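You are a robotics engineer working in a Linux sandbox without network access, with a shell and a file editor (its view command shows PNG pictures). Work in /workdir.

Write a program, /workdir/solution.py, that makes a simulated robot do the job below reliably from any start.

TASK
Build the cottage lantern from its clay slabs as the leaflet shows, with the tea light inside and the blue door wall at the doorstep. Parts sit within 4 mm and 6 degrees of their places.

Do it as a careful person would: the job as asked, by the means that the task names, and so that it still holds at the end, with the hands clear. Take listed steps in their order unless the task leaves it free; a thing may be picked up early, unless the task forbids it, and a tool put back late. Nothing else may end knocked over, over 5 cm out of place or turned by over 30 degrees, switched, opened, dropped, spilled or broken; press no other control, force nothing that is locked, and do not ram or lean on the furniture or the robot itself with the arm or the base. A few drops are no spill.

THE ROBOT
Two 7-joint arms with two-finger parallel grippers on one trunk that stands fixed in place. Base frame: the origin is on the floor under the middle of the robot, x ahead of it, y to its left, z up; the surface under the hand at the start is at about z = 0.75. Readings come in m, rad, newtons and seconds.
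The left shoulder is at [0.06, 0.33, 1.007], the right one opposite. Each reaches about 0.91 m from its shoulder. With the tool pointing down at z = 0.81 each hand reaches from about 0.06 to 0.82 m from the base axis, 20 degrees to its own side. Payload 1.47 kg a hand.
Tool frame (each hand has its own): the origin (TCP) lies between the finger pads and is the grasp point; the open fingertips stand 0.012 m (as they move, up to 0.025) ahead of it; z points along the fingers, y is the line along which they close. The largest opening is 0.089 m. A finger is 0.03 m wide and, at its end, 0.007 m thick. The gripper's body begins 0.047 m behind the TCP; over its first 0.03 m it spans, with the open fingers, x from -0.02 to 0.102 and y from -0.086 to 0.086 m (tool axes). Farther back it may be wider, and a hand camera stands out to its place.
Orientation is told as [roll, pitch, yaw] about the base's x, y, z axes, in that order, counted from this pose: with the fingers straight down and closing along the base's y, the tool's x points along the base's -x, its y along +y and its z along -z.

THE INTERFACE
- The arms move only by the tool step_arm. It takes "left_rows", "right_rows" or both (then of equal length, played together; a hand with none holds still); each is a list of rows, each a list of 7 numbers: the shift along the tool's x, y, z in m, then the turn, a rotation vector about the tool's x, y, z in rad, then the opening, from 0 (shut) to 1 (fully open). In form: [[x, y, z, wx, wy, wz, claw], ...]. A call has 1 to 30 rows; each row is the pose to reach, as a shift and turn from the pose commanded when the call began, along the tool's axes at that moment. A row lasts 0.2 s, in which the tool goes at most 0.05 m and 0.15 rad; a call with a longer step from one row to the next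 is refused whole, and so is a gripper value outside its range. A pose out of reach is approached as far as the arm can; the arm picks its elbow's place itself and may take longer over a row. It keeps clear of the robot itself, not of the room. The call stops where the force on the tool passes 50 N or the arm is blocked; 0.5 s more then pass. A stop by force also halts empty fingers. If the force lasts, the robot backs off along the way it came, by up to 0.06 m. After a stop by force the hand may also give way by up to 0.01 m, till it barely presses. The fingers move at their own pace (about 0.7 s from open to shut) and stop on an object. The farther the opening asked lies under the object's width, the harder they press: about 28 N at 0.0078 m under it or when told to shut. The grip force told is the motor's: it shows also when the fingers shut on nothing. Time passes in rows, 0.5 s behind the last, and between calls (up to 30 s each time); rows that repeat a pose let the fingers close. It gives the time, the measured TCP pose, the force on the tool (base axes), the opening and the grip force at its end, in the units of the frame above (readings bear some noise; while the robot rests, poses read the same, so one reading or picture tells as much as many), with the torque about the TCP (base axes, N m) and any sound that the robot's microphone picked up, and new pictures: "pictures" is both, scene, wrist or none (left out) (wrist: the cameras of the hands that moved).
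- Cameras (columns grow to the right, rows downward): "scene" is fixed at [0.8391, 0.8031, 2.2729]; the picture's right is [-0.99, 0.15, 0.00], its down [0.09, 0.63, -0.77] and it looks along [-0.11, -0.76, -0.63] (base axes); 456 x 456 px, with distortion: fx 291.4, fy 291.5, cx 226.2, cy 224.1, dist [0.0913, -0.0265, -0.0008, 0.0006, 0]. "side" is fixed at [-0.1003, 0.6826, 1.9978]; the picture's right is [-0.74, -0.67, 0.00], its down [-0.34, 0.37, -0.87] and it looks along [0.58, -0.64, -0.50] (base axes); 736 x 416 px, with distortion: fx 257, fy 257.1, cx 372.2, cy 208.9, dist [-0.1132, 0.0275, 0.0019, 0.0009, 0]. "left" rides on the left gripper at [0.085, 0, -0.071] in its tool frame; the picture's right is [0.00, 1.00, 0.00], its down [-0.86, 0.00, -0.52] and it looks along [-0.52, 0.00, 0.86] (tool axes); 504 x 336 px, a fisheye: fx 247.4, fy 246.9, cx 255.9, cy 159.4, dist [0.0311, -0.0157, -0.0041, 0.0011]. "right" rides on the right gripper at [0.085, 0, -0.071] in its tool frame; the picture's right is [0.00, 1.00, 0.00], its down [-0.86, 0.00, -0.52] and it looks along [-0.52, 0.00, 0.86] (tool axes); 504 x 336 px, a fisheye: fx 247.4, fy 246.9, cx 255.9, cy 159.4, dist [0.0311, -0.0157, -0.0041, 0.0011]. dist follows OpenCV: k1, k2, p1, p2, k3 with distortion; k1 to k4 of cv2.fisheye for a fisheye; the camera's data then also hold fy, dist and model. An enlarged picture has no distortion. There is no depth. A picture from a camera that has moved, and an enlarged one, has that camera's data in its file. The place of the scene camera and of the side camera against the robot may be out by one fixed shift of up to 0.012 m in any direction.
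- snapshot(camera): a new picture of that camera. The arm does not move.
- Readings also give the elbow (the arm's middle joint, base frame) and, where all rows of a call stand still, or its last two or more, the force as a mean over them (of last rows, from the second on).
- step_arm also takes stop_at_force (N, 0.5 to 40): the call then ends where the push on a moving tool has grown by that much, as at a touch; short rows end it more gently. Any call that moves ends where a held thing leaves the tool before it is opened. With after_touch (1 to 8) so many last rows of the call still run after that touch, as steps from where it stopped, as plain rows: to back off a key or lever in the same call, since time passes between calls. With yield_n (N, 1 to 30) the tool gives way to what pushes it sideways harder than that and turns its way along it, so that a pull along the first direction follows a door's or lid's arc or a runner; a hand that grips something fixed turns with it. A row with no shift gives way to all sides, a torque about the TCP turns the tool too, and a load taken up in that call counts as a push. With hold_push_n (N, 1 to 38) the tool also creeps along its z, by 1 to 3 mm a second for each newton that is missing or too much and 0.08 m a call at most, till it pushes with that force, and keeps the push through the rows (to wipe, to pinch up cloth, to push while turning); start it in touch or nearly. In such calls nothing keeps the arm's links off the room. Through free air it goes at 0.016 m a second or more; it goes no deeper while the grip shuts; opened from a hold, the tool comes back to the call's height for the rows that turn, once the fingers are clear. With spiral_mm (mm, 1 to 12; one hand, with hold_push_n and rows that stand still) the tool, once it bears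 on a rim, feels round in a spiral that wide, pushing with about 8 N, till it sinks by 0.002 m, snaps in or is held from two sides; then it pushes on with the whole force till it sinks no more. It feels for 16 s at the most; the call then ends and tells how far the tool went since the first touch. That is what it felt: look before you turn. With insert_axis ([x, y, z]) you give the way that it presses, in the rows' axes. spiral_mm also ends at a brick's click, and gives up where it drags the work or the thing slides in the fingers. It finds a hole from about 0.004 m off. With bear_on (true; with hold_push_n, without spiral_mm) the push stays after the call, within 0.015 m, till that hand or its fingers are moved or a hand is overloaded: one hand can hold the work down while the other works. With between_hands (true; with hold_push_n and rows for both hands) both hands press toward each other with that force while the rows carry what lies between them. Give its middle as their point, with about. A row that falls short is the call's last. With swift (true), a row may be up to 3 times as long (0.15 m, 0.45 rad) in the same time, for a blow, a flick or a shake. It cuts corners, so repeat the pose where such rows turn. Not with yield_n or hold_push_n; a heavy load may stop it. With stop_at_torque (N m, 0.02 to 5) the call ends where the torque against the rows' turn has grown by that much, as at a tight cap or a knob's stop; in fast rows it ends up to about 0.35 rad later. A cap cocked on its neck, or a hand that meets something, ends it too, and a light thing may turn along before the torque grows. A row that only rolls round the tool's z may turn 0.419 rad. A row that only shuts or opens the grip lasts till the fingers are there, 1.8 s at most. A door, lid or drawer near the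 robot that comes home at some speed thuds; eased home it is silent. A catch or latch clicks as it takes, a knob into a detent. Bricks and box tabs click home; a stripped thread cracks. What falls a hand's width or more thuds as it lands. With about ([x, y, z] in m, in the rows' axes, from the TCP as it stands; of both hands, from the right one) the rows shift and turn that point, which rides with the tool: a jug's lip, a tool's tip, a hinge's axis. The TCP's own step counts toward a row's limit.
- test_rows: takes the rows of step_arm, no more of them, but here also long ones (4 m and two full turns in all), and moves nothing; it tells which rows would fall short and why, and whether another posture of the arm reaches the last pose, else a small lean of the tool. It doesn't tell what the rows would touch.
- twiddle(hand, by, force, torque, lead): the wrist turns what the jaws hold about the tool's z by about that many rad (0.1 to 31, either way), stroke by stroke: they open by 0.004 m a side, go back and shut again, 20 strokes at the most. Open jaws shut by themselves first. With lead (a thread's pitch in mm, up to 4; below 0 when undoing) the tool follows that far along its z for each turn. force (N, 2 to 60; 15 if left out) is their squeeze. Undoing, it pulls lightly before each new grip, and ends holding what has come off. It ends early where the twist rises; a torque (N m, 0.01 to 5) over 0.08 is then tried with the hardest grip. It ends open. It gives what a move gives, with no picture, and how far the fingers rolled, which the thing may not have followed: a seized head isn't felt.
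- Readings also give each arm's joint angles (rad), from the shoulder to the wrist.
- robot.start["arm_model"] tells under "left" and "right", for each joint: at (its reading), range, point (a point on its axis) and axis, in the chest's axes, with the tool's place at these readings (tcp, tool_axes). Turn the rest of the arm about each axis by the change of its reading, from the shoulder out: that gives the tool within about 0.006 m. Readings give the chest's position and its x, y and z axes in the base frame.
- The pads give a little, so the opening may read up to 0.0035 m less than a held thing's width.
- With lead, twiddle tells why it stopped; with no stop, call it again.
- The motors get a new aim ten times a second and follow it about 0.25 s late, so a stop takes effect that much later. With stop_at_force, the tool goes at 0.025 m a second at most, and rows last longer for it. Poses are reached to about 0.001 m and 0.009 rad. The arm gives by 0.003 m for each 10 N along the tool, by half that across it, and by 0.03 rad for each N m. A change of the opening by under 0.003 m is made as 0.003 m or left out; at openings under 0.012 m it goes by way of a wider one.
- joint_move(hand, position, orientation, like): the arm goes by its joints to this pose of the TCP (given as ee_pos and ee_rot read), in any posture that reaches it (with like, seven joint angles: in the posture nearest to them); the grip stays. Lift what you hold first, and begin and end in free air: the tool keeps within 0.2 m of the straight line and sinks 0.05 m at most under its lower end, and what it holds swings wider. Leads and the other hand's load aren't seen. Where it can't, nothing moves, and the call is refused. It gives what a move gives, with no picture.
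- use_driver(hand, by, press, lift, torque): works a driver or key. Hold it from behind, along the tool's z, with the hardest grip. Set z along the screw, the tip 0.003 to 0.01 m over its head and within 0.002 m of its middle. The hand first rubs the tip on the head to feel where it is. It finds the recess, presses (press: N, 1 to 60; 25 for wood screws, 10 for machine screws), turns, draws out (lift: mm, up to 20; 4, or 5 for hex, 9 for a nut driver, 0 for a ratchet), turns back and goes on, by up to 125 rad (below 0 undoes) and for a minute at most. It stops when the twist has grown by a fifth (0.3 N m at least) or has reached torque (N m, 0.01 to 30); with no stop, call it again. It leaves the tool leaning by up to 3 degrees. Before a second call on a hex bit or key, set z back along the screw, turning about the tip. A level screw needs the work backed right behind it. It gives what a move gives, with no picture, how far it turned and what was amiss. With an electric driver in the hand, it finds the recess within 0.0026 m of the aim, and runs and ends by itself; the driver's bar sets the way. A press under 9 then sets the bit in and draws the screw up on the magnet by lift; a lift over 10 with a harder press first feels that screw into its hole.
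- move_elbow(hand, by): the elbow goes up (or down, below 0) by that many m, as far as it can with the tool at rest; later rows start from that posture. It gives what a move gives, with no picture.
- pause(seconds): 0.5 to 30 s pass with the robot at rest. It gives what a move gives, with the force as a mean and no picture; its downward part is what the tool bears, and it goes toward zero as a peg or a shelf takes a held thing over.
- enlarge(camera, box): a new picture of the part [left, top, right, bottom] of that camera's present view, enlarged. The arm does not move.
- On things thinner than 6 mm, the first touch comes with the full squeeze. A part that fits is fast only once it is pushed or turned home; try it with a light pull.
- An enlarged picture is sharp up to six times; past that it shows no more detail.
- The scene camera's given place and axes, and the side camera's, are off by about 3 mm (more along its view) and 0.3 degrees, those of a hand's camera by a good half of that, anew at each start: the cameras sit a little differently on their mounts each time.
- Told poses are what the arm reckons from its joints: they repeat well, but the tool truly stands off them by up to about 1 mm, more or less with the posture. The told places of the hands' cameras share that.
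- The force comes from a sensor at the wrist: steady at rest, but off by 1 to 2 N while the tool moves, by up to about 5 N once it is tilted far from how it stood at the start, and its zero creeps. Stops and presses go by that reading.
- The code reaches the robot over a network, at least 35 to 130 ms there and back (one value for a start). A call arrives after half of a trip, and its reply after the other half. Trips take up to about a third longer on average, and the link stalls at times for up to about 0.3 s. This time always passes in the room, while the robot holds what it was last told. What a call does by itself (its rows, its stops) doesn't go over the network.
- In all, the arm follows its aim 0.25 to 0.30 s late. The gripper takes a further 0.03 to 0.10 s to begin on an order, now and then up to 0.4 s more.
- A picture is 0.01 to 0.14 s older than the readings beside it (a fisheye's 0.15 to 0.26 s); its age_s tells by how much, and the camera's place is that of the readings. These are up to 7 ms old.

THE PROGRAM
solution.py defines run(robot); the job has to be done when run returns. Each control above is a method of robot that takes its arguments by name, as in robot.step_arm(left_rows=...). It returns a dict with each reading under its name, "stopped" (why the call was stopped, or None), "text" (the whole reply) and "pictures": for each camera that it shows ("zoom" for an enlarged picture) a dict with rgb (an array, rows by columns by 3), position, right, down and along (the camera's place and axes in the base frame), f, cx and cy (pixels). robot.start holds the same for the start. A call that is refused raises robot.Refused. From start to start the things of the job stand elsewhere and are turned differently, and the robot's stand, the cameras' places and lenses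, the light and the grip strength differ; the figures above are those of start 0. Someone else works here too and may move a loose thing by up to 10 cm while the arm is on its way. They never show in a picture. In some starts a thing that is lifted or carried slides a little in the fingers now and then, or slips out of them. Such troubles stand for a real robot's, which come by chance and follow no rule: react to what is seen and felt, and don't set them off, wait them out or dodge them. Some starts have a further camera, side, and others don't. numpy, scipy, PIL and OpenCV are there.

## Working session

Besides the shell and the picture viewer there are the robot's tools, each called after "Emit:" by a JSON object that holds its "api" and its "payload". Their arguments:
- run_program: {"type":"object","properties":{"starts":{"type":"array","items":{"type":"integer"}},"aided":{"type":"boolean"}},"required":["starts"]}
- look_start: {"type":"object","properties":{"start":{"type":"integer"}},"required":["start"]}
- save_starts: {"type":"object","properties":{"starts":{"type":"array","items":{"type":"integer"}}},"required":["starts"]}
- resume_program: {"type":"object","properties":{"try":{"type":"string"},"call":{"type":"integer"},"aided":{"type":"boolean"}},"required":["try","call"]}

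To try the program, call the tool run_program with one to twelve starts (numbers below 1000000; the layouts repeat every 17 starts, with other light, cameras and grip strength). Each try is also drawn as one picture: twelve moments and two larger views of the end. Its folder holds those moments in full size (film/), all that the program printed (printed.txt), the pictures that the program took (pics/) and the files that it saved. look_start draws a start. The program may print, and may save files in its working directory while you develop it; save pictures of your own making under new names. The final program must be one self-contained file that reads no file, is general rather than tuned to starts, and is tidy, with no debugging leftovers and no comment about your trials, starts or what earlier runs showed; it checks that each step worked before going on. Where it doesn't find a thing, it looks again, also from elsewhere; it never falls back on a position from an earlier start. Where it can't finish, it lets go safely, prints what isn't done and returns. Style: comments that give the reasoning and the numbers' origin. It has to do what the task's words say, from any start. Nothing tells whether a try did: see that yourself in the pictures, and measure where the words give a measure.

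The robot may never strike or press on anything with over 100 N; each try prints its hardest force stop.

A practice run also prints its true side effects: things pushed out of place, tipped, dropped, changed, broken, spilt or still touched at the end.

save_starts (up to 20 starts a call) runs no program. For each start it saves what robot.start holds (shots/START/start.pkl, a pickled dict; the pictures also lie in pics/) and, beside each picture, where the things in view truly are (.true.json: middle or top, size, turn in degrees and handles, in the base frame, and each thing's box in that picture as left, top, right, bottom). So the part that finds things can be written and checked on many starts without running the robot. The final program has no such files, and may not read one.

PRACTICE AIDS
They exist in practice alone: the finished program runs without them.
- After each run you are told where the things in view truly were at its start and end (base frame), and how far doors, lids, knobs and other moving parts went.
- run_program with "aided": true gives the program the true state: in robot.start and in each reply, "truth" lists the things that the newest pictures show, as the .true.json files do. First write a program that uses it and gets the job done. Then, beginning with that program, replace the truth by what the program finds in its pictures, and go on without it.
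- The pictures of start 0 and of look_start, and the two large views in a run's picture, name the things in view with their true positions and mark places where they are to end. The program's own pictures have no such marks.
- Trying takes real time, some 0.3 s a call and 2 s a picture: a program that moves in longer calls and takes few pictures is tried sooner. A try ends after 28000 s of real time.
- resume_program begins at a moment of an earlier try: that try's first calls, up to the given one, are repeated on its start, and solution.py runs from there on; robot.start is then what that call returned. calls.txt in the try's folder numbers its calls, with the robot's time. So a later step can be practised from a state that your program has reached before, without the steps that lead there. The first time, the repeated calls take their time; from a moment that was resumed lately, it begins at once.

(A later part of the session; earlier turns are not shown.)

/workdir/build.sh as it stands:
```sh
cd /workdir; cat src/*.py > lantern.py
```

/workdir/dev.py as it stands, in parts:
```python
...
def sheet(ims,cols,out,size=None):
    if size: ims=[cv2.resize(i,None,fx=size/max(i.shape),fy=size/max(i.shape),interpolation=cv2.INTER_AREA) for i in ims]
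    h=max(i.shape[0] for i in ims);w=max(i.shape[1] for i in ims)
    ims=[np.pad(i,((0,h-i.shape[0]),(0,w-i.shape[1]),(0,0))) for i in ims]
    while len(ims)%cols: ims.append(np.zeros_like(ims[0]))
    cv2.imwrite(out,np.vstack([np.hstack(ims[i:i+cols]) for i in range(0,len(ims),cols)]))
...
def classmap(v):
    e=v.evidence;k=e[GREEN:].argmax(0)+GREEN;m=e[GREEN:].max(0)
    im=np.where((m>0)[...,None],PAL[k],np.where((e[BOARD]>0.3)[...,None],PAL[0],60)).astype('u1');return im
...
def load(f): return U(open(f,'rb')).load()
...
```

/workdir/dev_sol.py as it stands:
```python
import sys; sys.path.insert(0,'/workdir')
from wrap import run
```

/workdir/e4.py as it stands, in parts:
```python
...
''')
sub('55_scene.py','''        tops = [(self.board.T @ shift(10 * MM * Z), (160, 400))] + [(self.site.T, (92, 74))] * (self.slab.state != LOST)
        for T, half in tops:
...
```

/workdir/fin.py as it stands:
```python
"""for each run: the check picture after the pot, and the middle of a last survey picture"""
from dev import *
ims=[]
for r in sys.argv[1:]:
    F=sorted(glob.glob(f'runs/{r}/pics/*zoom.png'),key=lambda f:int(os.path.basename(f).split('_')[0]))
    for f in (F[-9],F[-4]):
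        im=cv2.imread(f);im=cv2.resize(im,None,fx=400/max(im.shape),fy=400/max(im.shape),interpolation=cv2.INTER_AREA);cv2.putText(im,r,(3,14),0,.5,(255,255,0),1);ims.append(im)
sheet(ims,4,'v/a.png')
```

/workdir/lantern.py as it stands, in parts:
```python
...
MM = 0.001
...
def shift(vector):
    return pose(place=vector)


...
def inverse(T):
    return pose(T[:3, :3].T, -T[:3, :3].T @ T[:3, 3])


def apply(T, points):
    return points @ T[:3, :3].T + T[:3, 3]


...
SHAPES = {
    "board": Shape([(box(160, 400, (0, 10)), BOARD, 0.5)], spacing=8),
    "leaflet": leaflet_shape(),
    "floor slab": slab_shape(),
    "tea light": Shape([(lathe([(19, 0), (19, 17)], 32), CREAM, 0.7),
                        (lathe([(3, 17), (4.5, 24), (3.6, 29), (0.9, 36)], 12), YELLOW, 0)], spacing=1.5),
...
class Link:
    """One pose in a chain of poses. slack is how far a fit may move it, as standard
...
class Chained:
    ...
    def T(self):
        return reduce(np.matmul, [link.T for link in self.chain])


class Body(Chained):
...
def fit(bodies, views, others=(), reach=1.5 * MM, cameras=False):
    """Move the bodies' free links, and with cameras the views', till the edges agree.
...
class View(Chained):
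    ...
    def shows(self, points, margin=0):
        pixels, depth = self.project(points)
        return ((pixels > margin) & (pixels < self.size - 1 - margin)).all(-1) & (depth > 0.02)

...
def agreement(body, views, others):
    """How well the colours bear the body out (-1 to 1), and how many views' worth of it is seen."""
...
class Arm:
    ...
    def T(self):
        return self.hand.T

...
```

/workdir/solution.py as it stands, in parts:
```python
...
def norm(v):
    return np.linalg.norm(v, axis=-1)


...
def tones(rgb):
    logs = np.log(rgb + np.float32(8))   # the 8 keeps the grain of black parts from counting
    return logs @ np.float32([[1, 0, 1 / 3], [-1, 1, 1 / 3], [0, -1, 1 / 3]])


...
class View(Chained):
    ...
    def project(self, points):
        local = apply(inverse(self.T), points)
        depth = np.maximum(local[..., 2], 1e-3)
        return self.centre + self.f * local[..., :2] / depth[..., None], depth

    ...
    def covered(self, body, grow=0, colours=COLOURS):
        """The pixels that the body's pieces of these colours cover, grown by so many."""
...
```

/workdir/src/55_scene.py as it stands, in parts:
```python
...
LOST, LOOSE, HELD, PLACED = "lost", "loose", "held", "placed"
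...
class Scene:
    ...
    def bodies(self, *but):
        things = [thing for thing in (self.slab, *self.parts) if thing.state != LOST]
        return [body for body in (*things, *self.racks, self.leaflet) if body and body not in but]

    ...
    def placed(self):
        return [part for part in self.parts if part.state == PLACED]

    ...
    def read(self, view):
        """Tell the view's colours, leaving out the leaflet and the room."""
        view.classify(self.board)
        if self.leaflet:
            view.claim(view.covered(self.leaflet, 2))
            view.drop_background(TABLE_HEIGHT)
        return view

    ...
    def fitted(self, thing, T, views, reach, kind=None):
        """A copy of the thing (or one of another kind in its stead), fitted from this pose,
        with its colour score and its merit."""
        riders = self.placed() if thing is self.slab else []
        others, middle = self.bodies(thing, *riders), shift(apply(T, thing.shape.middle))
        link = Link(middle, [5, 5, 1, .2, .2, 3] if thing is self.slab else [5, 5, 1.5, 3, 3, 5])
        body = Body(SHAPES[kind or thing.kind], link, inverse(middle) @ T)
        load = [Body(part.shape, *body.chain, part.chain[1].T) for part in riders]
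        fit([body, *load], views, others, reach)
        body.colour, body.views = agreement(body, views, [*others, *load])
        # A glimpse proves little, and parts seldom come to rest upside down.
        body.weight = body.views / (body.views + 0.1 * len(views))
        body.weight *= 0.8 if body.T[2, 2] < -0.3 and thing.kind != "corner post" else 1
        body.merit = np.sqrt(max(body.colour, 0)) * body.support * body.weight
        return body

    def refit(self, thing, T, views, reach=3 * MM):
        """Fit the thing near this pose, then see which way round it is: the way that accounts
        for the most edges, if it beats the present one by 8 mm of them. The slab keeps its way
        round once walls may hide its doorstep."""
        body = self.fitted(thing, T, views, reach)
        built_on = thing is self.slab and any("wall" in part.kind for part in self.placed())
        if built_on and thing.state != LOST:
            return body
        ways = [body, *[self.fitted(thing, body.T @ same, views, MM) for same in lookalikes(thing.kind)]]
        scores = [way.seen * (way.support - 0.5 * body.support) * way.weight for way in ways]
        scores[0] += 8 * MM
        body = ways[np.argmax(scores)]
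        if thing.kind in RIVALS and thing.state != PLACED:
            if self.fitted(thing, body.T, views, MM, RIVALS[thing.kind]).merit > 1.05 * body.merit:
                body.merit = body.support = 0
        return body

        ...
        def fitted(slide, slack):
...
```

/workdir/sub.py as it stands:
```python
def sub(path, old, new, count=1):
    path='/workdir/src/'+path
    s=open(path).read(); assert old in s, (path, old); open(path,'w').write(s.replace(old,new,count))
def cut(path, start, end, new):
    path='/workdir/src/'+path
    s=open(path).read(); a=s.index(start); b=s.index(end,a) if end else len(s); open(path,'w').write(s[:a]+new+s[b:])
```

Emit:
{"api": "run_program", "payload": {"starts": [1700,3401,5102,6803,8504,10205,11906]}}

```text
start 1700: the program ran to its end; ended at 712 s after 388 calls; force stops 0; side effects: none; picture: runs/026_start1700/film.png
truly, at the start (base frame, m): green floor slab middle [0.62, -0.076, 0.773], turned -90.0 degrees; battery tea light middle [0.481, -0.153, 0.778], turned 165.0 degrees; brown corner post middle [0.532, -0.466, 0.806], turned -31.0 degrees; brown corner post middle [0.397, -0.199, 0.796], turned 54.0 degrees; brown corner post middle [0.535, -0.21, 0.806], turned -40.0 degrees; brown corner post middle [0.718, -0.551, 0.762], turned -7.0 degrees; door wall middle [0.537, 0.119, 0.779], turned -90.0 degrees; long grey wall middle [0.467, 0.12, 0.779], turned -90.0 degrees; short grey wall middle [0.467, 0.25, 0.779], turned -90.0 degrees; short grey wall middle [0.537, 0.249, 0.779], turned -90.0 degrees; window wall middle [0.607, 0.119, 0.779], turned -90.0 degrees; window wall middle [0.677, 0.118, 0.779], turned -90.0 degrees; gable wall middle [0.607, 0.249, 0.795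], turned -90.0 degrees; gable wall middle [0.677, 0.248, 0.795], turned -90.0 degrees; ridge beam middle [0.445, -0.033, 0.778], turned -56.0 degrees; crested roof piece middle [0.655, -0.236, 0.795], turned -90.0 degrees
truly, at the end (base frame, m): green floor slab middle [0.621, -0.076, 0.773], turned -90.0 degrees; battery tea light middle [0.621, -0.076, 0.796], turned -158.0 degrees; brown corner post middle [0.579, -0.014, 0.812], turned 90.0 degrees; brown corner post middle [0.662, -0.138, 0.812], turned -90.0 degrees; brown corner post middle [0.663, -0.014, 0.812], turned 0.0 degrees; brown corner post middle [0.578, -0.138, 0.812], turned 180.0 degrees; door wall middle [0.579, -0.075, 0.801], turned 89.0 degrees; long grey wall middle [0.663, -0.076, 0.801], turned 89.0 degrees; short grey wall middle [0.622, -0.014, 0.801], turned 0.0 degrees; short grey wall middle [0.62, -0.139, 0.801], turned 0.0 degrees; window wall middle [0.663, -0.077, 0.839], turned -90.0 degrees; window wall middle [0.579, -0.077, 0.839], turned -91.0 degrees; gable wall middle [0.621, -0.014, 0.855], turned 0.0 degrees; gable wall middle [0.621, -0.139, 0.855], turned 180.0 degrees; ridge beam middle [0.62, -0.076, 0.891], turned -90.0 degrees; crested roof piece middle [0.62, -0.021, 0.887], turned -90.0 degrees
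The lantern is built.

start 3401: the program ran to its end; ended at 839 s after 423 calls; force stops 0; side effects: none; picture: runs/026_start3401/film.png
truly, at the start (base frame, m): green floor slab middle [0.567, 0.072, 0.773], turned -173.0 degrees; battery tea light middle [0.387, -0.176, 0.778], turned -171.0 degrees; brown corner post middle [0.539, -0.304, 0.806], turned -125.0 degrees; brown corner post middle [0.462, -0.285, 0.806], turned 74.0 degrees; brown corner post middle [0.47, -0.221, 0.806], turned -32.0 degrees; brown corner post middle [0.427, -0.004, 0.806], turned 11.0 degrees; door wall middle [0.5, 0.275, 0.779], turned -90.0 degrees; long grey wall middle [0.43, 0.275, 0.779], turned -90.0 degrees; short grey wall middle [0.43, 0.405, 0.779], turned -90.0 degrees; short grey wall middle [0.5, 0.405, 0.779], turned -90.0 degrees; window wall middle [0.57, 0.275, 0.779], turned -90.0 degrees; window wall middle [0.64, 0.275, 0.779], turned -90.0 degrees; gable wall middle [0.57, 0.405, 0.795], turned -90.0 degrees; gable wall middle [0.64, 0.405, 0.795], turned -90.0 degrees; ridge beam middle [0.347, 0.253, 0.757], turned 83.0 degrees; crested roof piece middle [0.62, -0.08, 0.795], turned -90.0 degrees
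truly, at the end (base frame, m): green floor slab middle [0.567, 0.072, 0.773], turned -173.0 degrees; battery tea light middle [0.567, 0.073, 0.796], turned 175.0 degrees; brown corner post middle [0.501, 0.107, 0.812], turned 97.0 degrees; brown corner post middle [0.511, 0.023, 0.812], turned -173.0 degrees; brown corner post middle [0.624, 0.121, 0.812], turned 7.0 degrees; brown corner post middle [0.634, 0.037, 0.812], turned -83.0 degrees; door wall middle [0.562, 0.114, 0.801], turned -173.0 degrees; long grey wall middle [0.573, 0.03, 0.801], turned -173.0 degrees; short grey wall middle [0.629, 0.079, 0.801], turned 97.0 degrees; short grey wall middle [0.506, 0.064, 0.801], turned -83.0 degrees; window wall middle [0.563, 0.114, 0.839], turned 7.0 degrees; window wall middle [0.573, 0.03, 0.839], turned -173.0 degrees; gable wall middle [0.629, 0.08, 0.855], turned 97.0 degrees; gable wall middle [0.506, 0.066, 0.855], turned -83.0 degrees; ridge beam middle [0.567, 0.073, 0.891], turned -174.0 degrees; crested roof piece middle [0.622, 0.079, 0.887], turned 6.0 degrees
Looking again: the fingers didn't close on the crested roof
The lantern is built.

start 5102: the program ran to its end; ended at 822 s after 436 calls; force stops 0; side effects: none; picture: runs/026_start5102/film.png
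truly, at the start (base frame, m): green floor slab middle [0.633, -0.025, 0.773], turned 176.0 degrees; battery tea light middle [0.482, -0.168, 0.778], turned -16.0 degrees; brown corner post middle [0.433, 0.02, 0.806], turned 5.0 degrees; brown corner post middle [0.478, -0.528, 0.762], turned -151.0 degrees; brown corner post middle [0.601, -0.5, 0.796], turned 14.0 degrees; brown corner post middle [0.415, -0.31, 0.796], turned -172.0 degrees; door wall middle [0.55, 0.125, 0.779], turned -90.0 degrees; long grey wall middle [0.48, 0.125, 0.779], turned -90.0 degrees; short grey wall middle [0.48, 0.255, 0.779], turned -90.0 degrees; short grey wall middle [0.55, 0.255, 0.779], turned -90.0 degrees; window wall middle [0.62, 0.125, 0.779], turned -90.0 degrees; window wall middle [0.69, 0.125, 0.779], turned -90.0 degrees; gable wall middle [0.62, 0.255, 0.795], turned -90.0 degrees; gable wall middle [0.69, 0.255, 0.795], turned -90.0 degrees; ridge beam middle [0.396, -0.163, 0.757], turned -95.0 degrees; crested roof piece middle [0.67, -0.23, 0.795], turned -90.0 degrees
truly, at the end (base frame, m): green floor slab middle [0.633, -0.025, 0.773], turned 176.0 degrees; battery tea light middle [0.633, -0.024, 0.796], turned 131.0 degrees; brown corner post middle [0.698, 0.013, 0.812], turned -4.0 degrees; brown corner post middle [0.568, -0.062, 0.812], turned -94.0 degrees; brown corner post middle [0.575, 0.022, 0.812], turned 86.0 degrees; brown corner post middle [0.692, -0.071, 0.812], turned -94.0 degrees; door wall middle [0.637, 0.017, 0.801], turned 176.0 degrees; long grey wall middle [0.63, -0.067, 0.801], turned 176.0 degrees; short grey wall middle [0.696, -0.029, 0.801], turned -94.0 degrees; short grey wall middle [0.572, -0.02, 0.801], turned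 85.0 degrees; window wall middle [0.637, 0.017, 0.839], turned 176.0 degrees; window wall middle [0.63, -0.067, 0.839], turned -4.0 degrees; gable wall middle [0.696, -0.03, 0.855], turned -94.0 degrees; gable wall middle [0.572, -0.02, 0.855], turned -95.0 degrees; ridge beam middle [0.634, -0.025, 0.891], turned -5.0 degrees; crested roof piece middle [0.69, -0.029, 0.887], turned -5.0 degrees
Looking again: the tea light isn't where it was
The lantern is built.

start 6803: the program ran to its end; ended at 730 s after 402 calls; force stops 0; side effects: none; picture: runs/026_start6803/film.png
truly, at the start (base frame, m): green floor slab middle [0.683, -0.101, 0.773], turned -90.0 degrees; battery tea light middle [0.461, -0.199, 0.773], turned -178.0 degrees; brown corner post middle [0.688, -0.415, 0.806], turned 87.0 degrees; brown corner post middle [0.564, -0.349, 0.806], turned 109.0 degrees; brown corner post middle [0.574, -0.164, 0.806], turned 164.0 degrees; brown corner post middle [0.638, -0.342, 0.806], turned -2.0 degrees; door wall middle [0.597, 0.094, 0.779], turned -90.0 degrees; long grey wall middle [0.527, 0.094, 0.779], turned -90.0 degrees; short grey wall middle [0.527, 0.224, 0.779], turned -90.0 degrees; short grey wall middle [0.597, 0.224, 0.779], turned -90.0 degrees; window wall middle [0.667, 0.094, 0.779], turned -90.0 degrees; window wall middle [0.737, 0.094, 0.779], turned -90.0 degrees; gable wall middle [0.667, 0.224, 0.795], turned -90.0 degrees; gable wall middle [0.737, 0.224, 0.795], turned -90.0 degrees; ridge beam middle [0.526, -0.183, 0.778], turned 86.0 degrees; crested roof piece middle [0.718, -0.261, 0.795], turned -90.0 degrees
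truly, at the end (base frame, m): green floor slab middle [0.683, -0.101, 0.773], turned -90.0 degrees; battery tea light middle [0.684, -0.1, 0.796], turned -124.0 degrees; brown corner post middle [0.641, -0.039, 0.812], turned 90.0 degrees; brown corner post middle [0.725, -0.163, 0.812], turned -90.0 degrees; brown corner post middle [0.641, -0.163, 0.812], turned 180.0 degrees; brown corner post middle [0.725, -0.039, 0.812], turned 0.0 degrees; door wall middle [0.642, -0.101, 0.801], turned 90.0 degrees; long grey wall middle [0.725, -0.1, 0.801], turned -90.0 degrees; short grey wall middle [0.683, -0.163, 0.801], turned 180.0 degrees; short grey wall middle [0.684, -0.038, 0.801], turned -180.0 degrees; window wall middle [0.725, -0.1, 0.839], turned -90.0 degrees; window wall middle [0.641, -0.101, 0.839], turned -90.0 degrees; gable wall middle [0.683, -0.163, 0.855], turned 0.0 degrees; gable wall middle [0.683, -0.038, 0.855], turned 0.0 degrees; ridge beam middle [0.684, -0.1, 0.891], turned -90.0 degrees; crested roof piece middle [0.683, -0.154, 0.887], turned -90.0 degrees
The lantern is built.

start 8504: the program ran to its end; ended at 781 s after 440 calls; force stops 0; side effects: none; picture: runs/026_start8504/film.png
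truly, at the start (base frame, m): green floor slab middle [0.632, 0.006, 0.773], turned -91.0 degrees; battery tea light middle [0.487, -0.161, 0.778], turned -15.0 degrees; brown corner post middle [0.762, 0.135, 0.806], turned 41.0 degrees; brown corner post middle [0.557, -0.398, 0.796], turned -12.0 degrees; brown corner post middle [0.486, -0.321, 0.806], turned 78.0 degrees; brown corner post middle [0.489, -0.007, 0.806], turned -179.0 degrees; door wall middle [0.6, 0.225, 0.779], turned -90.0 degrees; long grey wall middle [0.53, 0.225, 0.779], turned -90.0 degrees; short grey wall middle [0.53, 0.355, 0.779], turned -90.0 degrees; short grey wall middle [0.6, 0.355, 0.779], turned -90.0 degrees; window wall middle [0.67, 0.225, 0.779], turned -90.0 degrees; window wall middle [0.74, 0.225, 0.779], turned -90.0 degrees; gable wall middle [0.67, 0.355, 0.795], turned -90.0 degrees; gable wall middle [0.74, 0.355, 0.795], turned -90.0 degrees; ridge beam middle [0.487, 0.126, 0.778], turned -98.0 degrees; crested roof piece middle [0.72, -0.13, 0.795], turned -90.0 degrees
truly, at the end (base frame, m): green floor slab middle [0.632, 0.006, 0.773], turned -91.0 degrees; battery tea light middle [0.633, 0.006, 0.796], turned 91.0 degrees; brown corner post middle [0.59, -0.055, 0.812], turned 179.0 degrees; brown corner post middle [0.674, -0.057, 0.812], turned -91.0 degrees; brown corner post middle [0.591, 0.068, 0.812], turned 89.0 degrees; brown corner post middle [0.675, 0.068, 0.812], turned -1.0 degrees; door wall middle [0.59, 0.007, 0.801], turned 89.0 degrees; long grey wall middle [0.675, 0.005, 0.801], turned -91.0 degrees; short grey wall middle [0.634, 0.068, 0.801], turned 179.0 degrees; short grey wall middle [0.632, -0.056, 0.801], turned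 179.0 degrees; window wall middle [0.675, 0.005, 0.839], turned -90.0 degrees; window wall middle [0.591, 0.006, 0.839], turned -91.0 degrees; gable wall middle [0.634, 0.068, 0.855], turned 179.0 degrees; gable wall middle [0.633, -0.056, 0.855], turned 179.0 degrees; ridge beam middle [0.634, 0.005, 0.891], turned 90.0 degrees; crested roof piece middle [0.634, -0.048, 0.887], turned -90.0 degrees
The lantern is built.

start 10205: the program ran to its end; ended at 752 s after 425 calls; force stops 0; side effects: none; picture: runs/026_start10205/film.png
truly, at the start (base frame, m): green floor slab middle [0.631, -0.011, 0.773], turned -90.0 degrees; battery tea light middle [0.432, -0.203, 0.778], turned 46.0 degrees; brown corner post middle [0.433, -0.316, 0.806], turned 34.0 degrees; brown corner post middle [0.524, -0.031, 0.806], turned -94.0 degrees; brown corner post middle [0.476, -0.404, 0.806], turned 105.0 degrees; brown corner post middle [0.529, -0.29, 0.806], turned 134.0 degrees; door wall middle [0.546, 0.184, 0.779], turned -90.0 degrees; long grey wall middle [0.476, 0.184, 0.779], turned -90.0 degrees; short grey wall middle [0.477, 0.314, 0.779], turned -90.0 degrees; short grey wall middle [0.547, 0.314, 0.779], turned -90.0 degrees; window wall middle [0.616, 0.184, 0.779], turned -90.0 degrees; window wall middle [0.686, 0.184, 0.779], turned -90.0 degrees; gable wall middle [0.617, 0.314, 0.795], turned -90.0 degrees; gable wall middle [0.687, 0.314, 0.795], turned -90.0 degrees; ridge beam middle [0.481, -0.011, 0.778], turned -90.0 degrees; crested roof piece middle [0.666, -0.171, 0.795], turned -90.0 degrees
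truly, at the end (base frame, m): green floor slab middle [0.631, -0.011, 0.773], turned -90.0 degrees; battery tea light middle [0.631, -0.011, 0.796], turned -114.0 degrees; brown corner post middle [0.589, -0.073, 0.812], turned 180.0 degrees; brown corner post middle [0.673, 0.051, 0.812], turned 0.0 degrees; brown corner post middle [0.589, 0.051, 0.812], turned 90.0 degrees; brown corner post middle [0.673, -0.073, 0.812], turned -90.0 degrees; door wall middle [0.589, -0.01, 0.801], turned -90.0 degrees; long grey wall middle [0.673, -0.011, 0.801], turned -90.0 degrees; short grey wall middle [0.632, -0.073, 0.801], turned 0.0 degrees; short grey wall middle [0.631, 0.052, 0.801], turned -180.0 degrees; window wall middle [0.674, -0.011, 0.839], turned -90.0 degrees; window wall middle [0.589, -0.01, 0.839], turned 90.0 degrees; gable wall middle [0.632, 0.052, 0.855], turned -1.0 degrees; gable wall middle [0.631, -0.073, 0.855], turned 0.0 degrees; ridge beam middle [0.632, -0.011, 0.891], turned -90.0 degrees; crested roof piece middle [0.632, -0.066, 0.887], turned 90.0 degrees
Looking again: the floor slab isn't found
Looking again: the floor slab isn't found
The lantern is built.

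start 11906: the program ran to its end; ended at 803 s after 435 calls; force stops 0; side effects: none; picture: runs/026_start11906/film.png
truly, at the start (base frame, m): green floor slab middle [0.632, -0.03, 0.773], turned -90.0 degrees; battery tea light middle [0.488, -0.17, 0.778], turned 171.0 degrees; brown corner post middle [0.556, -0.256, 0.806], turned 134.0 degrees; brown corner post middle [0.411, -0.113, 0.796], turned 125.0 degrees; brown corner post middle [0.625, -0.505, 0.762], turned -14.0 degrees; brown corner post middle [0.413, -0.284, 0.796], turned 0.0 degrees; door wall middle [0.546, 0.164, 0.779], turned -90.0 degrees; long grey wall middle [0.476, 0.164, 0.779], turned -90.0 degrees; short grey wall middle [0.475, 0.294, 0.779], turned -90.0 degrees; short grey wall middle [0.545, 0.294, 0.779], turned -90.0 degrees; window wall middle [0.616, 0.165, 0.779], turned -90.0 degrees; window wall middle [0.686, 0.165, 0.779], turned -90.0 degrees; gable wall middle [0.615, 0.295, 0.795], turned -90.0 degrees; gable wall middle [0.685, 0.295, 0.795], turned -90.0 degrees; ridge beam middle [0.527, 0.002, 0.778], turned -94.0 degrees; crested roof piece middle [0.668, -0.216, 0.795], turned -179.0 degrees
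truly, at the end (base frame, m): green floor slab middle [0.633, -0.03, 0.773], turned -90.0 degrees; battery tea light middle [0.633, -0.03, 0.796], turned -163.0 degrees; brown corner post middle [0.675, -0.092, 0.812], turned -90.0 degrees; brown corner post middle [0.674, 0.032, 0.812], turned 0.0 degrees; brown corner post middle [0.59, 0.031, 0.812], turned -180.0 degrees; brown corner post middle [0.591, -0.093, 0.812], turned -180.0 degrees; door wall middle [0.59, -0.031, 0.801], turned -90.0 degrees; long grey wall middle [0.675, -0.031, 0.801], turned -90.0 degrees; short grey wall middle [0.633, -0.093, 0.801], turned 0.0 degrees; short grey wall middle [0.633, 0.032, 0.801], turned 180.0 degrees; window wall middle [0.675, -0.03, 0.839], turned -90.0 degrees; window wall middle [0.59, -0.03, 0.839], turned -90.0 degrees; gable wall middle [0.633, 0.032, 0.855], turned -180.0 degrees; gable wall middle [0.633, -0.092, 0.855], turned 0.0 degrees; ridge beam middle [0.633, -0.029, 0.891], turned -90.0 degrees; crested roof piece middle [0.633, 0.025, 0.887], turned -90.0 degrees
Looking again: the fingers didn't close on the chimney pot
The lantern is built.
```

```bash
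cd /workdir
python3 t36.py 026 1700,.621,-.076,-90 3401,.567,.072,-173 5102,.633,-.025,176 6803,.683,-.101,-90 8504,.632,.006,-91 10205,.631,-.011,-90 11906,.633,-.03,-90
sed -i 's/for f in (F\[-9\],F\[-4\]):/for f in (F[-4],):/; s/400\/max/330\/max/g' fin.py; python3 fin.py $(ls runs | grep ^026_); tail -75 runs/026_start10205/calls.txt | awk '{printf "%s:%d:%s ",$1,$2,substr($4,1,2)}'; echo; head -70 runs/026_start10205/calls.txt | awk '{printf "%s:%d:%s ",$1,$2,substr($4,1,2)}'
```

```text
026_start1700 1.5mm [-0.4  0.5  1.3] 0.5d | 1.8mm [-1.  -0.2  1.5] 0.4d | 1.7mm [-0.9 -0.1  1.5] 0.4d | 2.6mm [-1.5  0.2  2.2] 0.4d
026_start3401 2.0mm [-0.4 -1.4 -1.3] 0.7d | 1.4mm [-0.7 -0.4 -1.2] 0.5d | 1.8mm [-0.1 -1.  -1.5] 0.6d | 0.7mm [-0.3 -0.6 -0.2] 0.6d
026_start5102 2.6mm [ 0.8 -0.6  2.3] 0.6d | 2.4mm [-0.9  0.5  2.2] 0.7d | 2.1mm [-0.3 -0.2  2.1] 0.6d | 2.8mm [-0.7 -0.3  2.7] 0.7d
026_start6803 2.1mm [-1.6  0.5  1.2] 0.2d | 2.2mm [-1.1  0.8  1.7] 0.4d | 2.3mm [-1.5  0.8  1.6] 0.3d | 3.0mm [-2.2  0.7  2. ] 0.1d
026_start8504 2.2mm [-0.9  1.6  1.2] 0.4d | 1.7mm [0.1 1.2 1.3] 0.3d | 1.8mm [-0.1  1.5  1.1] 1.5d | 2.0mm [0.1 1.5 1.3] 0.5d
026_start10205 1.6mm [0.2 0.6 1.5] 0.1d | 1.7mm [-0.4  0.6  1.5] 0.0d | 1.7mm [-0.   0.7  1.6] 0.3d | 1.7mm [0.3 0.7 1.6] 0.7d
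026_start11906 1.8mm [-1.2  0.2  1.3] 0.3d | 1.8mm [-0.6  1.   1.5] 0.4d | 1.3mm [-0.7  0.6  1. ] 0.5d | 2.0mm [-0.9  0.8  1.6] 0.7d
348:626:jo 349:627:st 350:630:jo 351:631:st 352:631:en 353:633:st 354:636:st 355:637:st 356:639:st 357:640:st 358:643:jo 359:643:en 360:645:st 361:645:en 362:650:st 363:651:st 364:653:st 365:653:en 366:656:jo 367:658:st 368:660:jo 369:660:en 370:663:jo 371:663:en 372:666:jo 373:666:en 374:668:jo 375:668:en 376:671:jo 377:673:st 378:676:jo 379:676:en 380:679:jo 381:679:en 382:681:jo 383:681:en 384:683:jo 385:683:en 386:691:jo 387:693:jo 388:693:en 389:696:jo 390:696:en 391:698:jo 392:698:en 393:700:jo 394:701:en 395:703:jo 396:707:jo 397:707:en 398:709:jo 399:709:en 400:712:jo 401:712:en 402:713:jo 403:713:en 404:720:jo 405:722:jo 406:723:en 407:725:jo 408:725:en 409:728:jo 410:729:en 411:730:jo 412:730:en 413:733:jo 414:736:jo 415:736:en 416:739:jo 417:739:en 418:741:jo 419:741:en 420:744:jo 421:744:en 422:751:jo 
1:3:jo 2:9:jo 3:9:en 4:12:jo 5:12:en 6:14:jo 7:14:en 8:16:jo 9:16:en 10:18:jo 11:18:en 12:21:jo 13:25:jo 14:25:en 15:27:jo 16:27:en 17:29:jo 18:29:en 19:32:jo 20:32:en 21:34:jo 22:34:en 23:57:jo 24:59:st 25:61:jo 26:62:st 27:63:en 28:64:st 29:67:st 30:68:st 31:70:st 32:71:st 33:76:jo 34:78:st 35:78:en 36:80:st 37:80:en 38:83:st 39:84:st 40:86:st 41:86:en 42:88:st 43:89:st 44:93:jo 45:94:en 46:95:st 47:98:st 48:99:st 49:101:st 50:103:st 51:106:jo 52:108:st 53:108:en 54:110:st 55:110:en 56:114:st 57:115:st 58:118:st 59:118:en 60:120:jo 61:122:st 62:126:jo 63:126:en 64:127:st 65:130:st 66:131:st 67:133:st 68:135:st 69:137:jo 70:139:st 
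```

View /workdir/v/a.png

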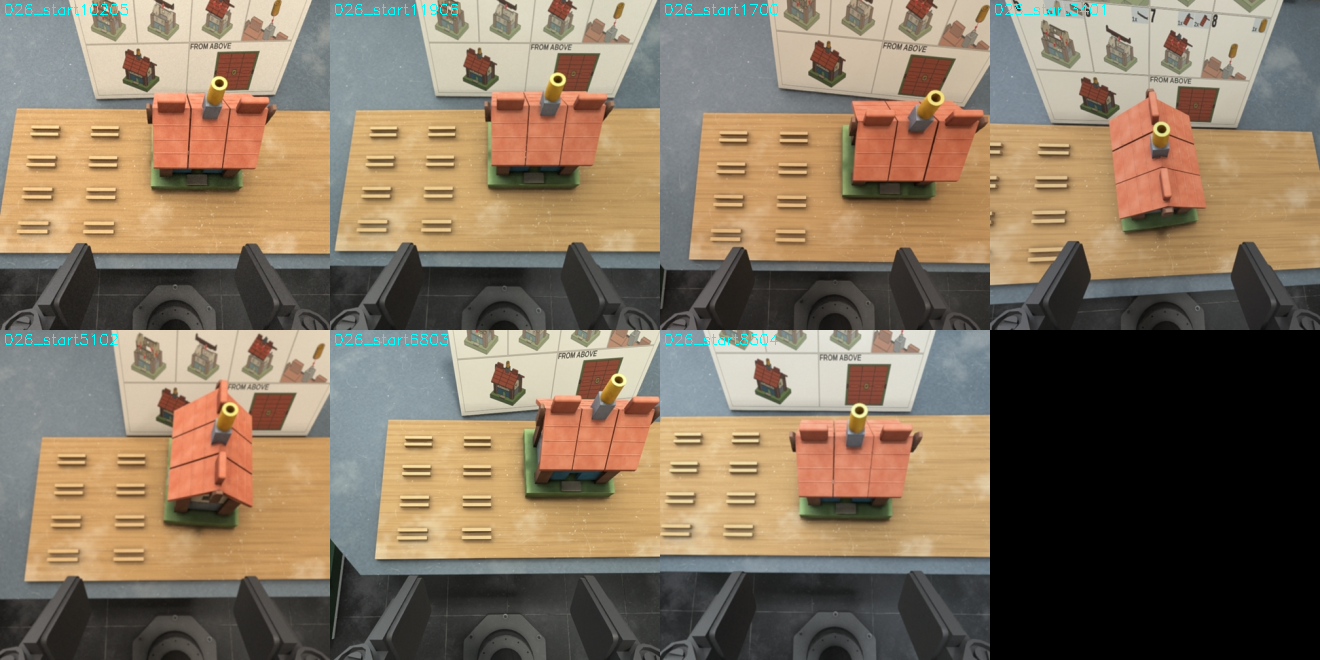

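```bash
cd /workdir && cat > e5.py <<'E'
from sub import *
cut('55_scene.py','''        with its colour score and its merit."""''','''    def refit(self''','''        with its colour score and its merit. The slab is fitted with what stands on it, and as
        that hides more and more of it, each has a say in the merit by the edges that it shows."""
        riders = self.placed() if thing is self.slab else []
        others, middle = self.bodies(thing, *riders), shift(apply(T, thing.shape.middle))
        link = Link(middle, [5, 5, 1, .2, .2, 3] if thing is self.slab else [5, 5, 1.5, 3, 3, 5])
        body = Body(SHAPES[kind or thing.kind], link, inverse(middle) @ T)
        whole = [body, *[Body(part.shape, *body.chain, part.chain[1].T) for part in riders]]
        fit(whole, views, others, reach)
        # Parts seldom come to rest upside down, and a glimpse proves little.
        likely = 0.8 if body.T[2, 2] < -0.3 and thing.kind != "corner post" else 1
        for each in whole:
            each.colour, each.views = agreement(each, views, others + [rest for rest in whole if rest is not each])
            each.weight = likely * each.views / (each.views + 0.1 * len(views))
        body.merit = np.average([np.sqrt(max(each.colour, 0)) * each.support * each.weight for each in whole],
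                                weights=[each.seen + 1e-9 for each in whole])
        return body

''')
E
python3 e5.py && sh build.sh && cat > t37.py <<'E'
from dev import *
from multiprocessing import Pool
def one(f):
    sc,views=load(f)
    if sc.board is None or sc.slab.state==LOST or len(sc.placed())<5: return None
    [sc.read(v) for v in views];th=sc.slab;o=[]
    for d in (0,.02,.055):
        b=sc.fitted(th,th.T@shift([d,d*.2,0]),views,3*MM);o.append(f"{np.sqrt(max(b.colour,0))*b.support*b.weight:.2f}>{b.merit:.2f}")
    return f"{f[5:-9]} n{len(sc.placed())} "+'  '.join(o)
if __name__=='__main__':
    F=sorted(glob.glob('runs/023_*/*stock.pkl'))[::2]+['runs/024_start19/461stock.pkl','runs/024_start20/508stock.pkl']
    with Pool(2) as p:
        for r in p.imap(one,F):
            if r: print(r)
E
python3 t37.py
```

```text
023_start17/188 n5 0.41>0.33  0.15>0.09  0.04>0.02
023_start17/247 n5 0.41>0.34  0.15>0.09  0.04>0.01
023_start17/381 n8 0.38>0.33  0.10>0.06  0.02>0.01
023_start25/365 n13 0.30>0.25  0.06>0.04  0.00>0.01
023_start25/512 n17 0.22>0.22  0.04>0.05  0.00>0.04
023_start25/548 n17 0.27>0.27  0.07>0.07  0.00>0.03
023_start25/584 n17 0.21>0.22  0.05>0.06  0.00>0.05
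023_start25/620 n17 0.21>0.23  0.05>0.06  0.00>0.05
023_start28/188 n5 0.45>0.37  0.16>0.11  0.04>0.01
023_start28/421 n13 0.41>0.28  0.12>0.09  0.00>0.01
023_start31/227 n8 0.40>0.33  0.12>0.07  0.02>0.01
023_start31/348 n11 0.43>0.36  0.11>0.10  0.00>0.00
024_start19/461 n18 0.23>0.24  0.08>0.08  0.00>0.06
024_start20/508 n18 0.22>0.23  0.00>0.03  0.00>0.03
```

```bash
cd /workdir && cat > t38.py <<'E'
from dev import *
import lantern as L
from multiprocessing import Pool
W=[]
old=L.fit
def fit2(bodies,*a,**k): W[:]=bodies;return old(bodies,*a,**k)
L.fit=fit2
def one(f):
    sc,views=load(f)
    if sc.board is None or sc.slab.state==LOST or len(sc.placed())<5: return None
    [sc.read(v) for v in views];th=sc.slab;o=[]
    for d in (0,.02,.055):
        b=sc.fitted(th,th.T@shift([d,d*.2,0]),views,3*MM)
        c,s,w,l,v=np.array([(max(e.colour,0),e.support,e.weight,e.seen,e.views) for e in W]).T;m=np.sqrt(c)*s*w
        o.append(f"{np.average(m,weights=l*v+1e-9):.2f} {np.average(np.sqrt(c)*s,weights=l+1e-9):.2f} {np.average(np.sqrt(c)*s,weights=l*v+1e-9):.2f}")
    return f"{f[5:-9]} n{len(sc.placed())} "+' | '.join(o)
if __name__=='__main__':
    F=sorted(glob.glob('runs/023_*/*stock.pkl'))[::2]+['runs/024_start19/461stock.pkl','runs/024_start20/508stock.pkl']
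    with Pool(2) as p:
        for r in p.imap(one,F):
            if r: print(r)
E
python3 t38.py
```

```text
023_start17/188 n5 0.36 0.41 0.43 | 0.11 0.10 0.13 | 0.02 0.02 0.02
023_start17/247 n5 0.37 0.41 0.44 | 0.11 0.11 0.13 | 0.02 0.02 0.02
023_start17/381 n8 0.35 0.42 0.43 | 0.07 0.08 0.08 | 0.01 0.01 0.01
023_start25/365 n13 0.26 0.33 0.34 | 0.05 0.06 0.06 | 0.01 0.01 0.01
023_start25/512 n17 0.26 0.32 0.33 | 0.07 0.07 0.09 | 0.06 0.05 0.07
023_start25/548 n17 0.32 0.38 0.40 | 0.10 0.10 0.12 | 0.04 0.04 0.05
023_start25/584 n17 0.25 0.30 0.32 | 0.08 0.08 0.10 | 0.07 0.06 0.08
023_start25/620 n17 0.27 0.33 0.35 | 0.08 0.08 0.10 | 0.08 0.06 0.09
023_start28/188 n5 0.39 0.45 0.47 | 0.12 0.13 0.14 | 0.02 0.02 0.02
023_start28/421 n13 0.31 0.38 0.40 | 0.10 0.12 0.13 | 0.01 0.01 0.01
023_start31/227 n8 0.35 0.42 0.44 | 0.08 0.09 0.10 | 0.01 0.01 0.01
023_start31/348 n11 0.38 0.46 0.48 | 0.10 0.13 0.13 | 0.00 0.00 0.00
024_start19/461 n18 0.29 0.33 0.37 | 0.09 0.10 0.12 | 0.08 0.07 0.09
024_start20/508 n18 0.26 0.32 0.34 | 0.04 0.04 0.05 | 0.05 0.04 0.06
```

```bash
cd /workdir && cat > e6.py <<'E'
from sub import *
cut('55_scene.py','''        # Parts seldom come to rest upside down, and a glimpse proves little.''','''    def refit(self''','''        colours, sights = np.transpose([agreement(each, views, others + [rest for rest in whole if rest is not each])
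                                        for each in whole])
        body.colour, body.views = colours[0], sights.max()
        # A glimpse proves little, and parts seldom come to rest upside down.
        body.weight = body.views / (body.views + 0.1 * len(views))
        body.weight *= 0.8 if body.T[2, 2] < -0.3 and thing.kind != "corner post" else 1
        merits = np.sqrt(np.maximum(colours, 0)) * [each.support for each in whole]
        body.merit = body.weight * np.average(merits, weights=[each.seen + 1e-9 for each in whole])
        return body

''')
E
python3 e6.py && sh build.sh && python3 t37.py | sed 's/[0-9.]*>//g' && cp dev_sol.py solution.py && cat fault.txt force.txt
```

```text
023_start17/188 n5 0.36  0.09  0.02
023_start17/247 n5 0.36  0.10  0.01
023_start17/381 n8 0.36  0.07  0.01
023_start25/365 n13 0.27  0.05  0.01
023_start25/512 n17 0.27  0.06  0.04
023_start25/548 n17 0.31  0.08  0.03
023_start25/584 n17 0.25  0.07  0.05
023_start25/620 n17 0.27  0.07  0.05
023_start28/188 n5 0.39  0.11  0.01
023_start28/421 n13 0.31  0.10  0.01
023_start31/227 n8 0.36  0.08  0.01
023_start31/348 n11 0.39  0.11  0.00
024_start19/461 n18 0.28  0.08  0.06
024_start20/508 n18 0.27  0.03  0.03
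0
```

Emit:
{"api": "run_program", "payload": {"starts": [1010,11906], "aided": true}}

```text
start 1010: the program ran to its end; ended at 847 s after 466 calls; force stops 0; side effects: none; picture: runs/027_start1010/film.png
truly, at the start (base frame, m): green floor slab middle [0.557, -0.118, 0.773], turned 12.0 degrees; battery tea light middle [0.405, -0.283, 0.778], turned 133.0 degrees; brown corner post middle [0.428, -0.206, 0.806], turned 80.0 degrees; brown corner post middle [0.535, -0.441, 0.806], turned 15.0 degrees; brown corner post middle [0.453, -0.42, 0.806], turned 110.0 degrees; brown corner post middle [0.389, -0.409, 0.806], turned 78.0 degrees; door wall middle [0.484, 0.064, 0.779], turned -89.0 degrees; long grey wall middle [0.414, 0.063, 0.779], turned -89.0 degrees; short grey wall middle [0.412, 0.193, 0.779], turned -89.0 degrees; short grey wall middle [0.482, 0.194, 0.779], turned -89.0 degrees; window wall middle [0.554, 0.065, 0.779], turned -89.0 degrees; window wall middle [0.624, 0.066, 0.779], turned -89.0 degrees; gable wall middle [0.552, 0.195, 0.795], turned -89.0 degrees; gable wall middle [0.622, 0.196, 0.795], turned -89.0 degrees; ridge beam middle [0.392, -0.107, 0.778], turned 90.0 degrees; crested roof piece middle [0.59, -0.267, 0.795], turned 87.0 degrees
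truly, at the end (base frame, m): green floor slab middle [0.557, -0.118, 0.773], turned 12.0 degrees; battery tea light middle [0.557, -0.119, 0.796], turned 21.0 degrees; brown corner post middle [0.488, -0.089, 0.812], turned 102.0 degrees; brown corner post middle [0.61, -0.064, 0.812], turned 12.0 degrees; brown corner post middle [0.505, -0.172, 0.812], turned -168.0 degrees; brown corner post middle [0.627, -0.146, 0.812], turned -78.0 degrees; door wall middle [0.566, -0.159, 0.801], turned -168.0 degrees; long grey wall middle [0.549, -0.076, 0.801], turned 12.0 degrees; short grey wall middle [0.619, -0.105, 0.801], turned -78.0 degrees; short grey wall middle [0.496, -0.131, 0.801], turned -78.0 degrees; window wall middle [0.566, -0.159, 0.839], turned 12.0 degrees; window wall middle [0.549, -0.076, 0.839], turned 11.0 degrees; gable wall middle [0.618, -0.105, 0.855], turned -79.0 degrees; gable wall middle [0.496, -0.13, 0.855], turned 101.0 degrees; ridge beam middle [0.558, -0.117, 0.891], turned 12.0 degrees; crested roof piece middle [0.611, -0.106, 0.887], turned 12.0 degrees
[22] Looking again: no way is found to get the tea light into place
[40] Looking again: no way is found to get the tea light into place
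[58] Looking again: no way is found to get the tea light into place
[76] Looking again: no way is found to get the tea light into place
[94] Looking again: no way is found to get the tea light into place
[466] The lantern is built.
calls 466 sim 846 real 608

start 11906: the program ran to its end; ended at 754 s after 412 calls; force stops 0; side effects: none; picture: runs/027_start11906/film.png
truly, at the start (base frame, m): green floor slab middle [0.632, -0.03, 0.773], turned -90.0 degrees; battery tea light middle [0.488, -0.17, 0.778], turned 171.0 degrees; brown corner post middle [0.556, -0.256, 0.806], turned 134.0 degrees; brown corner post middle [0.411, -0.113, 0.796], turned 125.0 degrees; brown corner post middle [0.625, -0.505, 0.762], turned -14.0 degrees; brown corner post middle [0.413, -0.284, 0.796], turned 0.0 degrees; door wall middle [0.546, 0.164, 0.779], turned -90.0 degrees; long grey wall middle [0.476, 0.164, 0.779], turned -90.0 degrees; short grey wall middle [0.475, 0.294, 0.779], turned -90.0 degrees; short grey wall middle [0.545, 0.294, 0.779], turned -90.0 degrees; window wall middle [0.616, 0.165, 0.779], turned -90.0 degrees; window wall middle [0.686, 0.165, 0.779], turned -90.0 degrees; gable wall middle [0.615, 0.295, 0.795], turned -90.0 degrees; gable wall middle [0.685, 0.295, 0.795], turned -90.0 degrees; ridge beam middle [0.527, 0.002, 0.778], turned -94.0 degrees; crested roof piece middle [0.668, -0.216, 0.795], turned -179.0 degrees
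truly, at the end (base frame, m): green floor slab middle [0.633, -0.03, 0.773], turned -90.0 degrees; battery tea light middle [0.633, -0.03, 0.796], turned -175.0 degrees; brown corner post middle [0.675, 0.032, 0.812], turned 0.0 degrees; brown corner post middle [0.675, -0.092, 0.812], turned -90.0 degrees; brown corner post middle [0.59, 0.031, 0.812], turned -179.0 degrees; brown corner post middle [0.591, -0.092, 0.812], turned -180.0 degrees; door wall middle [0.59, -0.03, 0.801], turned -90.0 degrees; long grey wall middle [0.675, -0.029, 0.801], turned -90.0 degrees; short grey wall middle [0.634, -0.093, 0.801], turned -180.0 degrees; short grey wall middle [0.633, 0.032, 0.801], turned -180.0 degrees; window wall middle [0.675, -0.03, 0.839], turned 90.0 degrees; window wall middle [0.591, -0.03, 0.839], turned 90.0 degrees; gable wall middle [0.633, 0.032, 0.855], turned -180.0 degrees; gable wall middle [0.634, -0.093, 0.855], turned 0.0 degrees; ridge beam middle [0.634, -0.032, 0.891], turned -90.0 degrees; crested roof piece middle [0.634, -0.086, 0.887], turned -90.0 degrees
[282] Looking again: the fingers met something on their way to the ridge beam
[412] The lantern is built.
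calls 412 sim 754 real 538
```

```bash
cd /workdir && cp v/final_025.py solution.py; grep -h "stock\|tea light" runs/027_start1010/log.txt | head -20 | cut -c1-170; grep -E "^\[(27[3-9]|28[0-2]|30[0-2])\]" runs/027_start11906/log.txt | cut -c1-150; cat > t39.py <<'E'
from dev import *
sc,views=load(sys.argv[1]);[sc.read(v) for v in views]
sc2=load(sys.argv[1].replace('stock','scene'))
tl=[p for p in sc.parts if p.kind=='tea light'][0]
T=shift([.405,-.283,.76]);ims=[]
b=sc.fitted(tl,T,views,3*MM);print('true fit merit',b.merit,'colour',b.colour,'support',b.support,'views',b.views,b.T[:3,3])
for p in sc2.parts:
    if p.state!=LOST and norm(p.T[:2,3]-T[:2,3])<.06: print('near',p.kind,p.T[:3,3],p.T[2,:3])
for v in views:
    u=v.project(apply(T,tl.shape.middle))[0].astype(int)
    if v.shows(apply(T,tl.shape.middle),5):
        for im in (v.smooth[...,::-1].astype('u1'),classmap(v)):
            im=np.pad(im,((40,40),(40,40),(0,0)));ims.append(cv2.resize(im[u[1]:u[1]+80,u[0]:u[0]+80],None,fx=2.5,fy=2.5,interpolation=0))
        m=v.covered(Body(tl.shape,T),0,[CREAM]);print(np.median(tones(v.smooth)[m]-v.wood,0),v.wood,np.median(v.smooth[m],0))
sheet(ims,8,'v/a.png')
E
python3 t39.py runs/027_start1010/040stock.pkl
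```

```text
[22] stock med 1.5 beam:err5/9d chimney roof@[ 695 -475  795]t4 crested roof@[ 414 -532  790]t4 tea light:LOST chimney pot@[ 355 -168  761]t0
[22] tea light NO LEG
[22] tea light NO LEG
[22] SAY Looking again: no way is found to get the tea light into place
[40] stock med 1.8 beam:err1/7d chimney roof@[ 696 -475  795]t4 crested roof@[ 414 -532  790]t3 tea light:LOST chimney pot@[ 355 -168  761]t0
[40] tea light NO LEG
[40] tea light NO LEG
[40] SAY Looking again: no way is found to get the tea light into place
[58] stock med 2.1 beam:err2/7d chimney roof@[ 695 -475  795]t4 crested roof@[ 414 -532  790]t3 tea light:LOST chimney pot@[ 354 -168  760]t0
[58] tea light NO LEG
[58] tea light NO LEG
[58] SAY Looking again: no way is found to get the tea light into place
[76] stock med 2.3 chimney roof@[ 695 -475  794]t4 crested roof@[ 413 -532  789]t4 tea light:LOST chimney pot@[ 355 -168  760]t0
[76] tea light NO LEG
[76] tea light NO LEG
[76] SAY Looking again: no way is found to get the tea light into place
[94] stock med 2.0 beam:err2/9d chimney roof@[ 695 -475  795]t4 crested roof@[ 414 -532  789]t4 tea light:LOST chimney pot@[ 355 -169  760]t0
[94] tea light NO LEG
[94] tea light NO LEG
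[94] SAY Looking again: no way is found to get the tea light into place
[274]   line h0.73 0.7 0.0d s0.66/312 post:0.3/0.1
[274]   check gable s0.86/198 placed [-0.6 -0.1  0.3]
[274] beam take:r c3.3 t6 w14 at [524. -16. 792.] 1s
[279]   refit s0.59 c0.94 moved 2.2 3.8d [-0.2 -0.1  2.9]
[282] SAY Looking again: the fingers met something on their way to the ridge beam
[302] stock med 1.2 beam:err1/6d chimney roof@[ 671 -370  800]t0 crested roof@[ 513 -392  795]t0 chimney pot@[ 766 -268  761]t0
[302] beam take:r c3.5 t6 w14 at [525. -16. 792.] 1s
true fit merit 0.14437907126184724 colour 0.10013209443030295 support 0.5701993704515728 views 3.203720195569291 [ 0.4  -0.28  0.76]
[-0.3  -0.39  0.48] [0.3  0.42 5.08] [254.58 254.06 245.2 ]
[-0.09 -0.26 -1.38] [0.3  0.42 5.08] [41.21 31.55 25.55]
[-0.27 -0.34  0.43] [0.3  0.42 5.08] [251.18 241.84 220.07]
[-0.27 -0.34  0.43] [0.3  0.42 5.08] [251.49 242.35 221.64]
```

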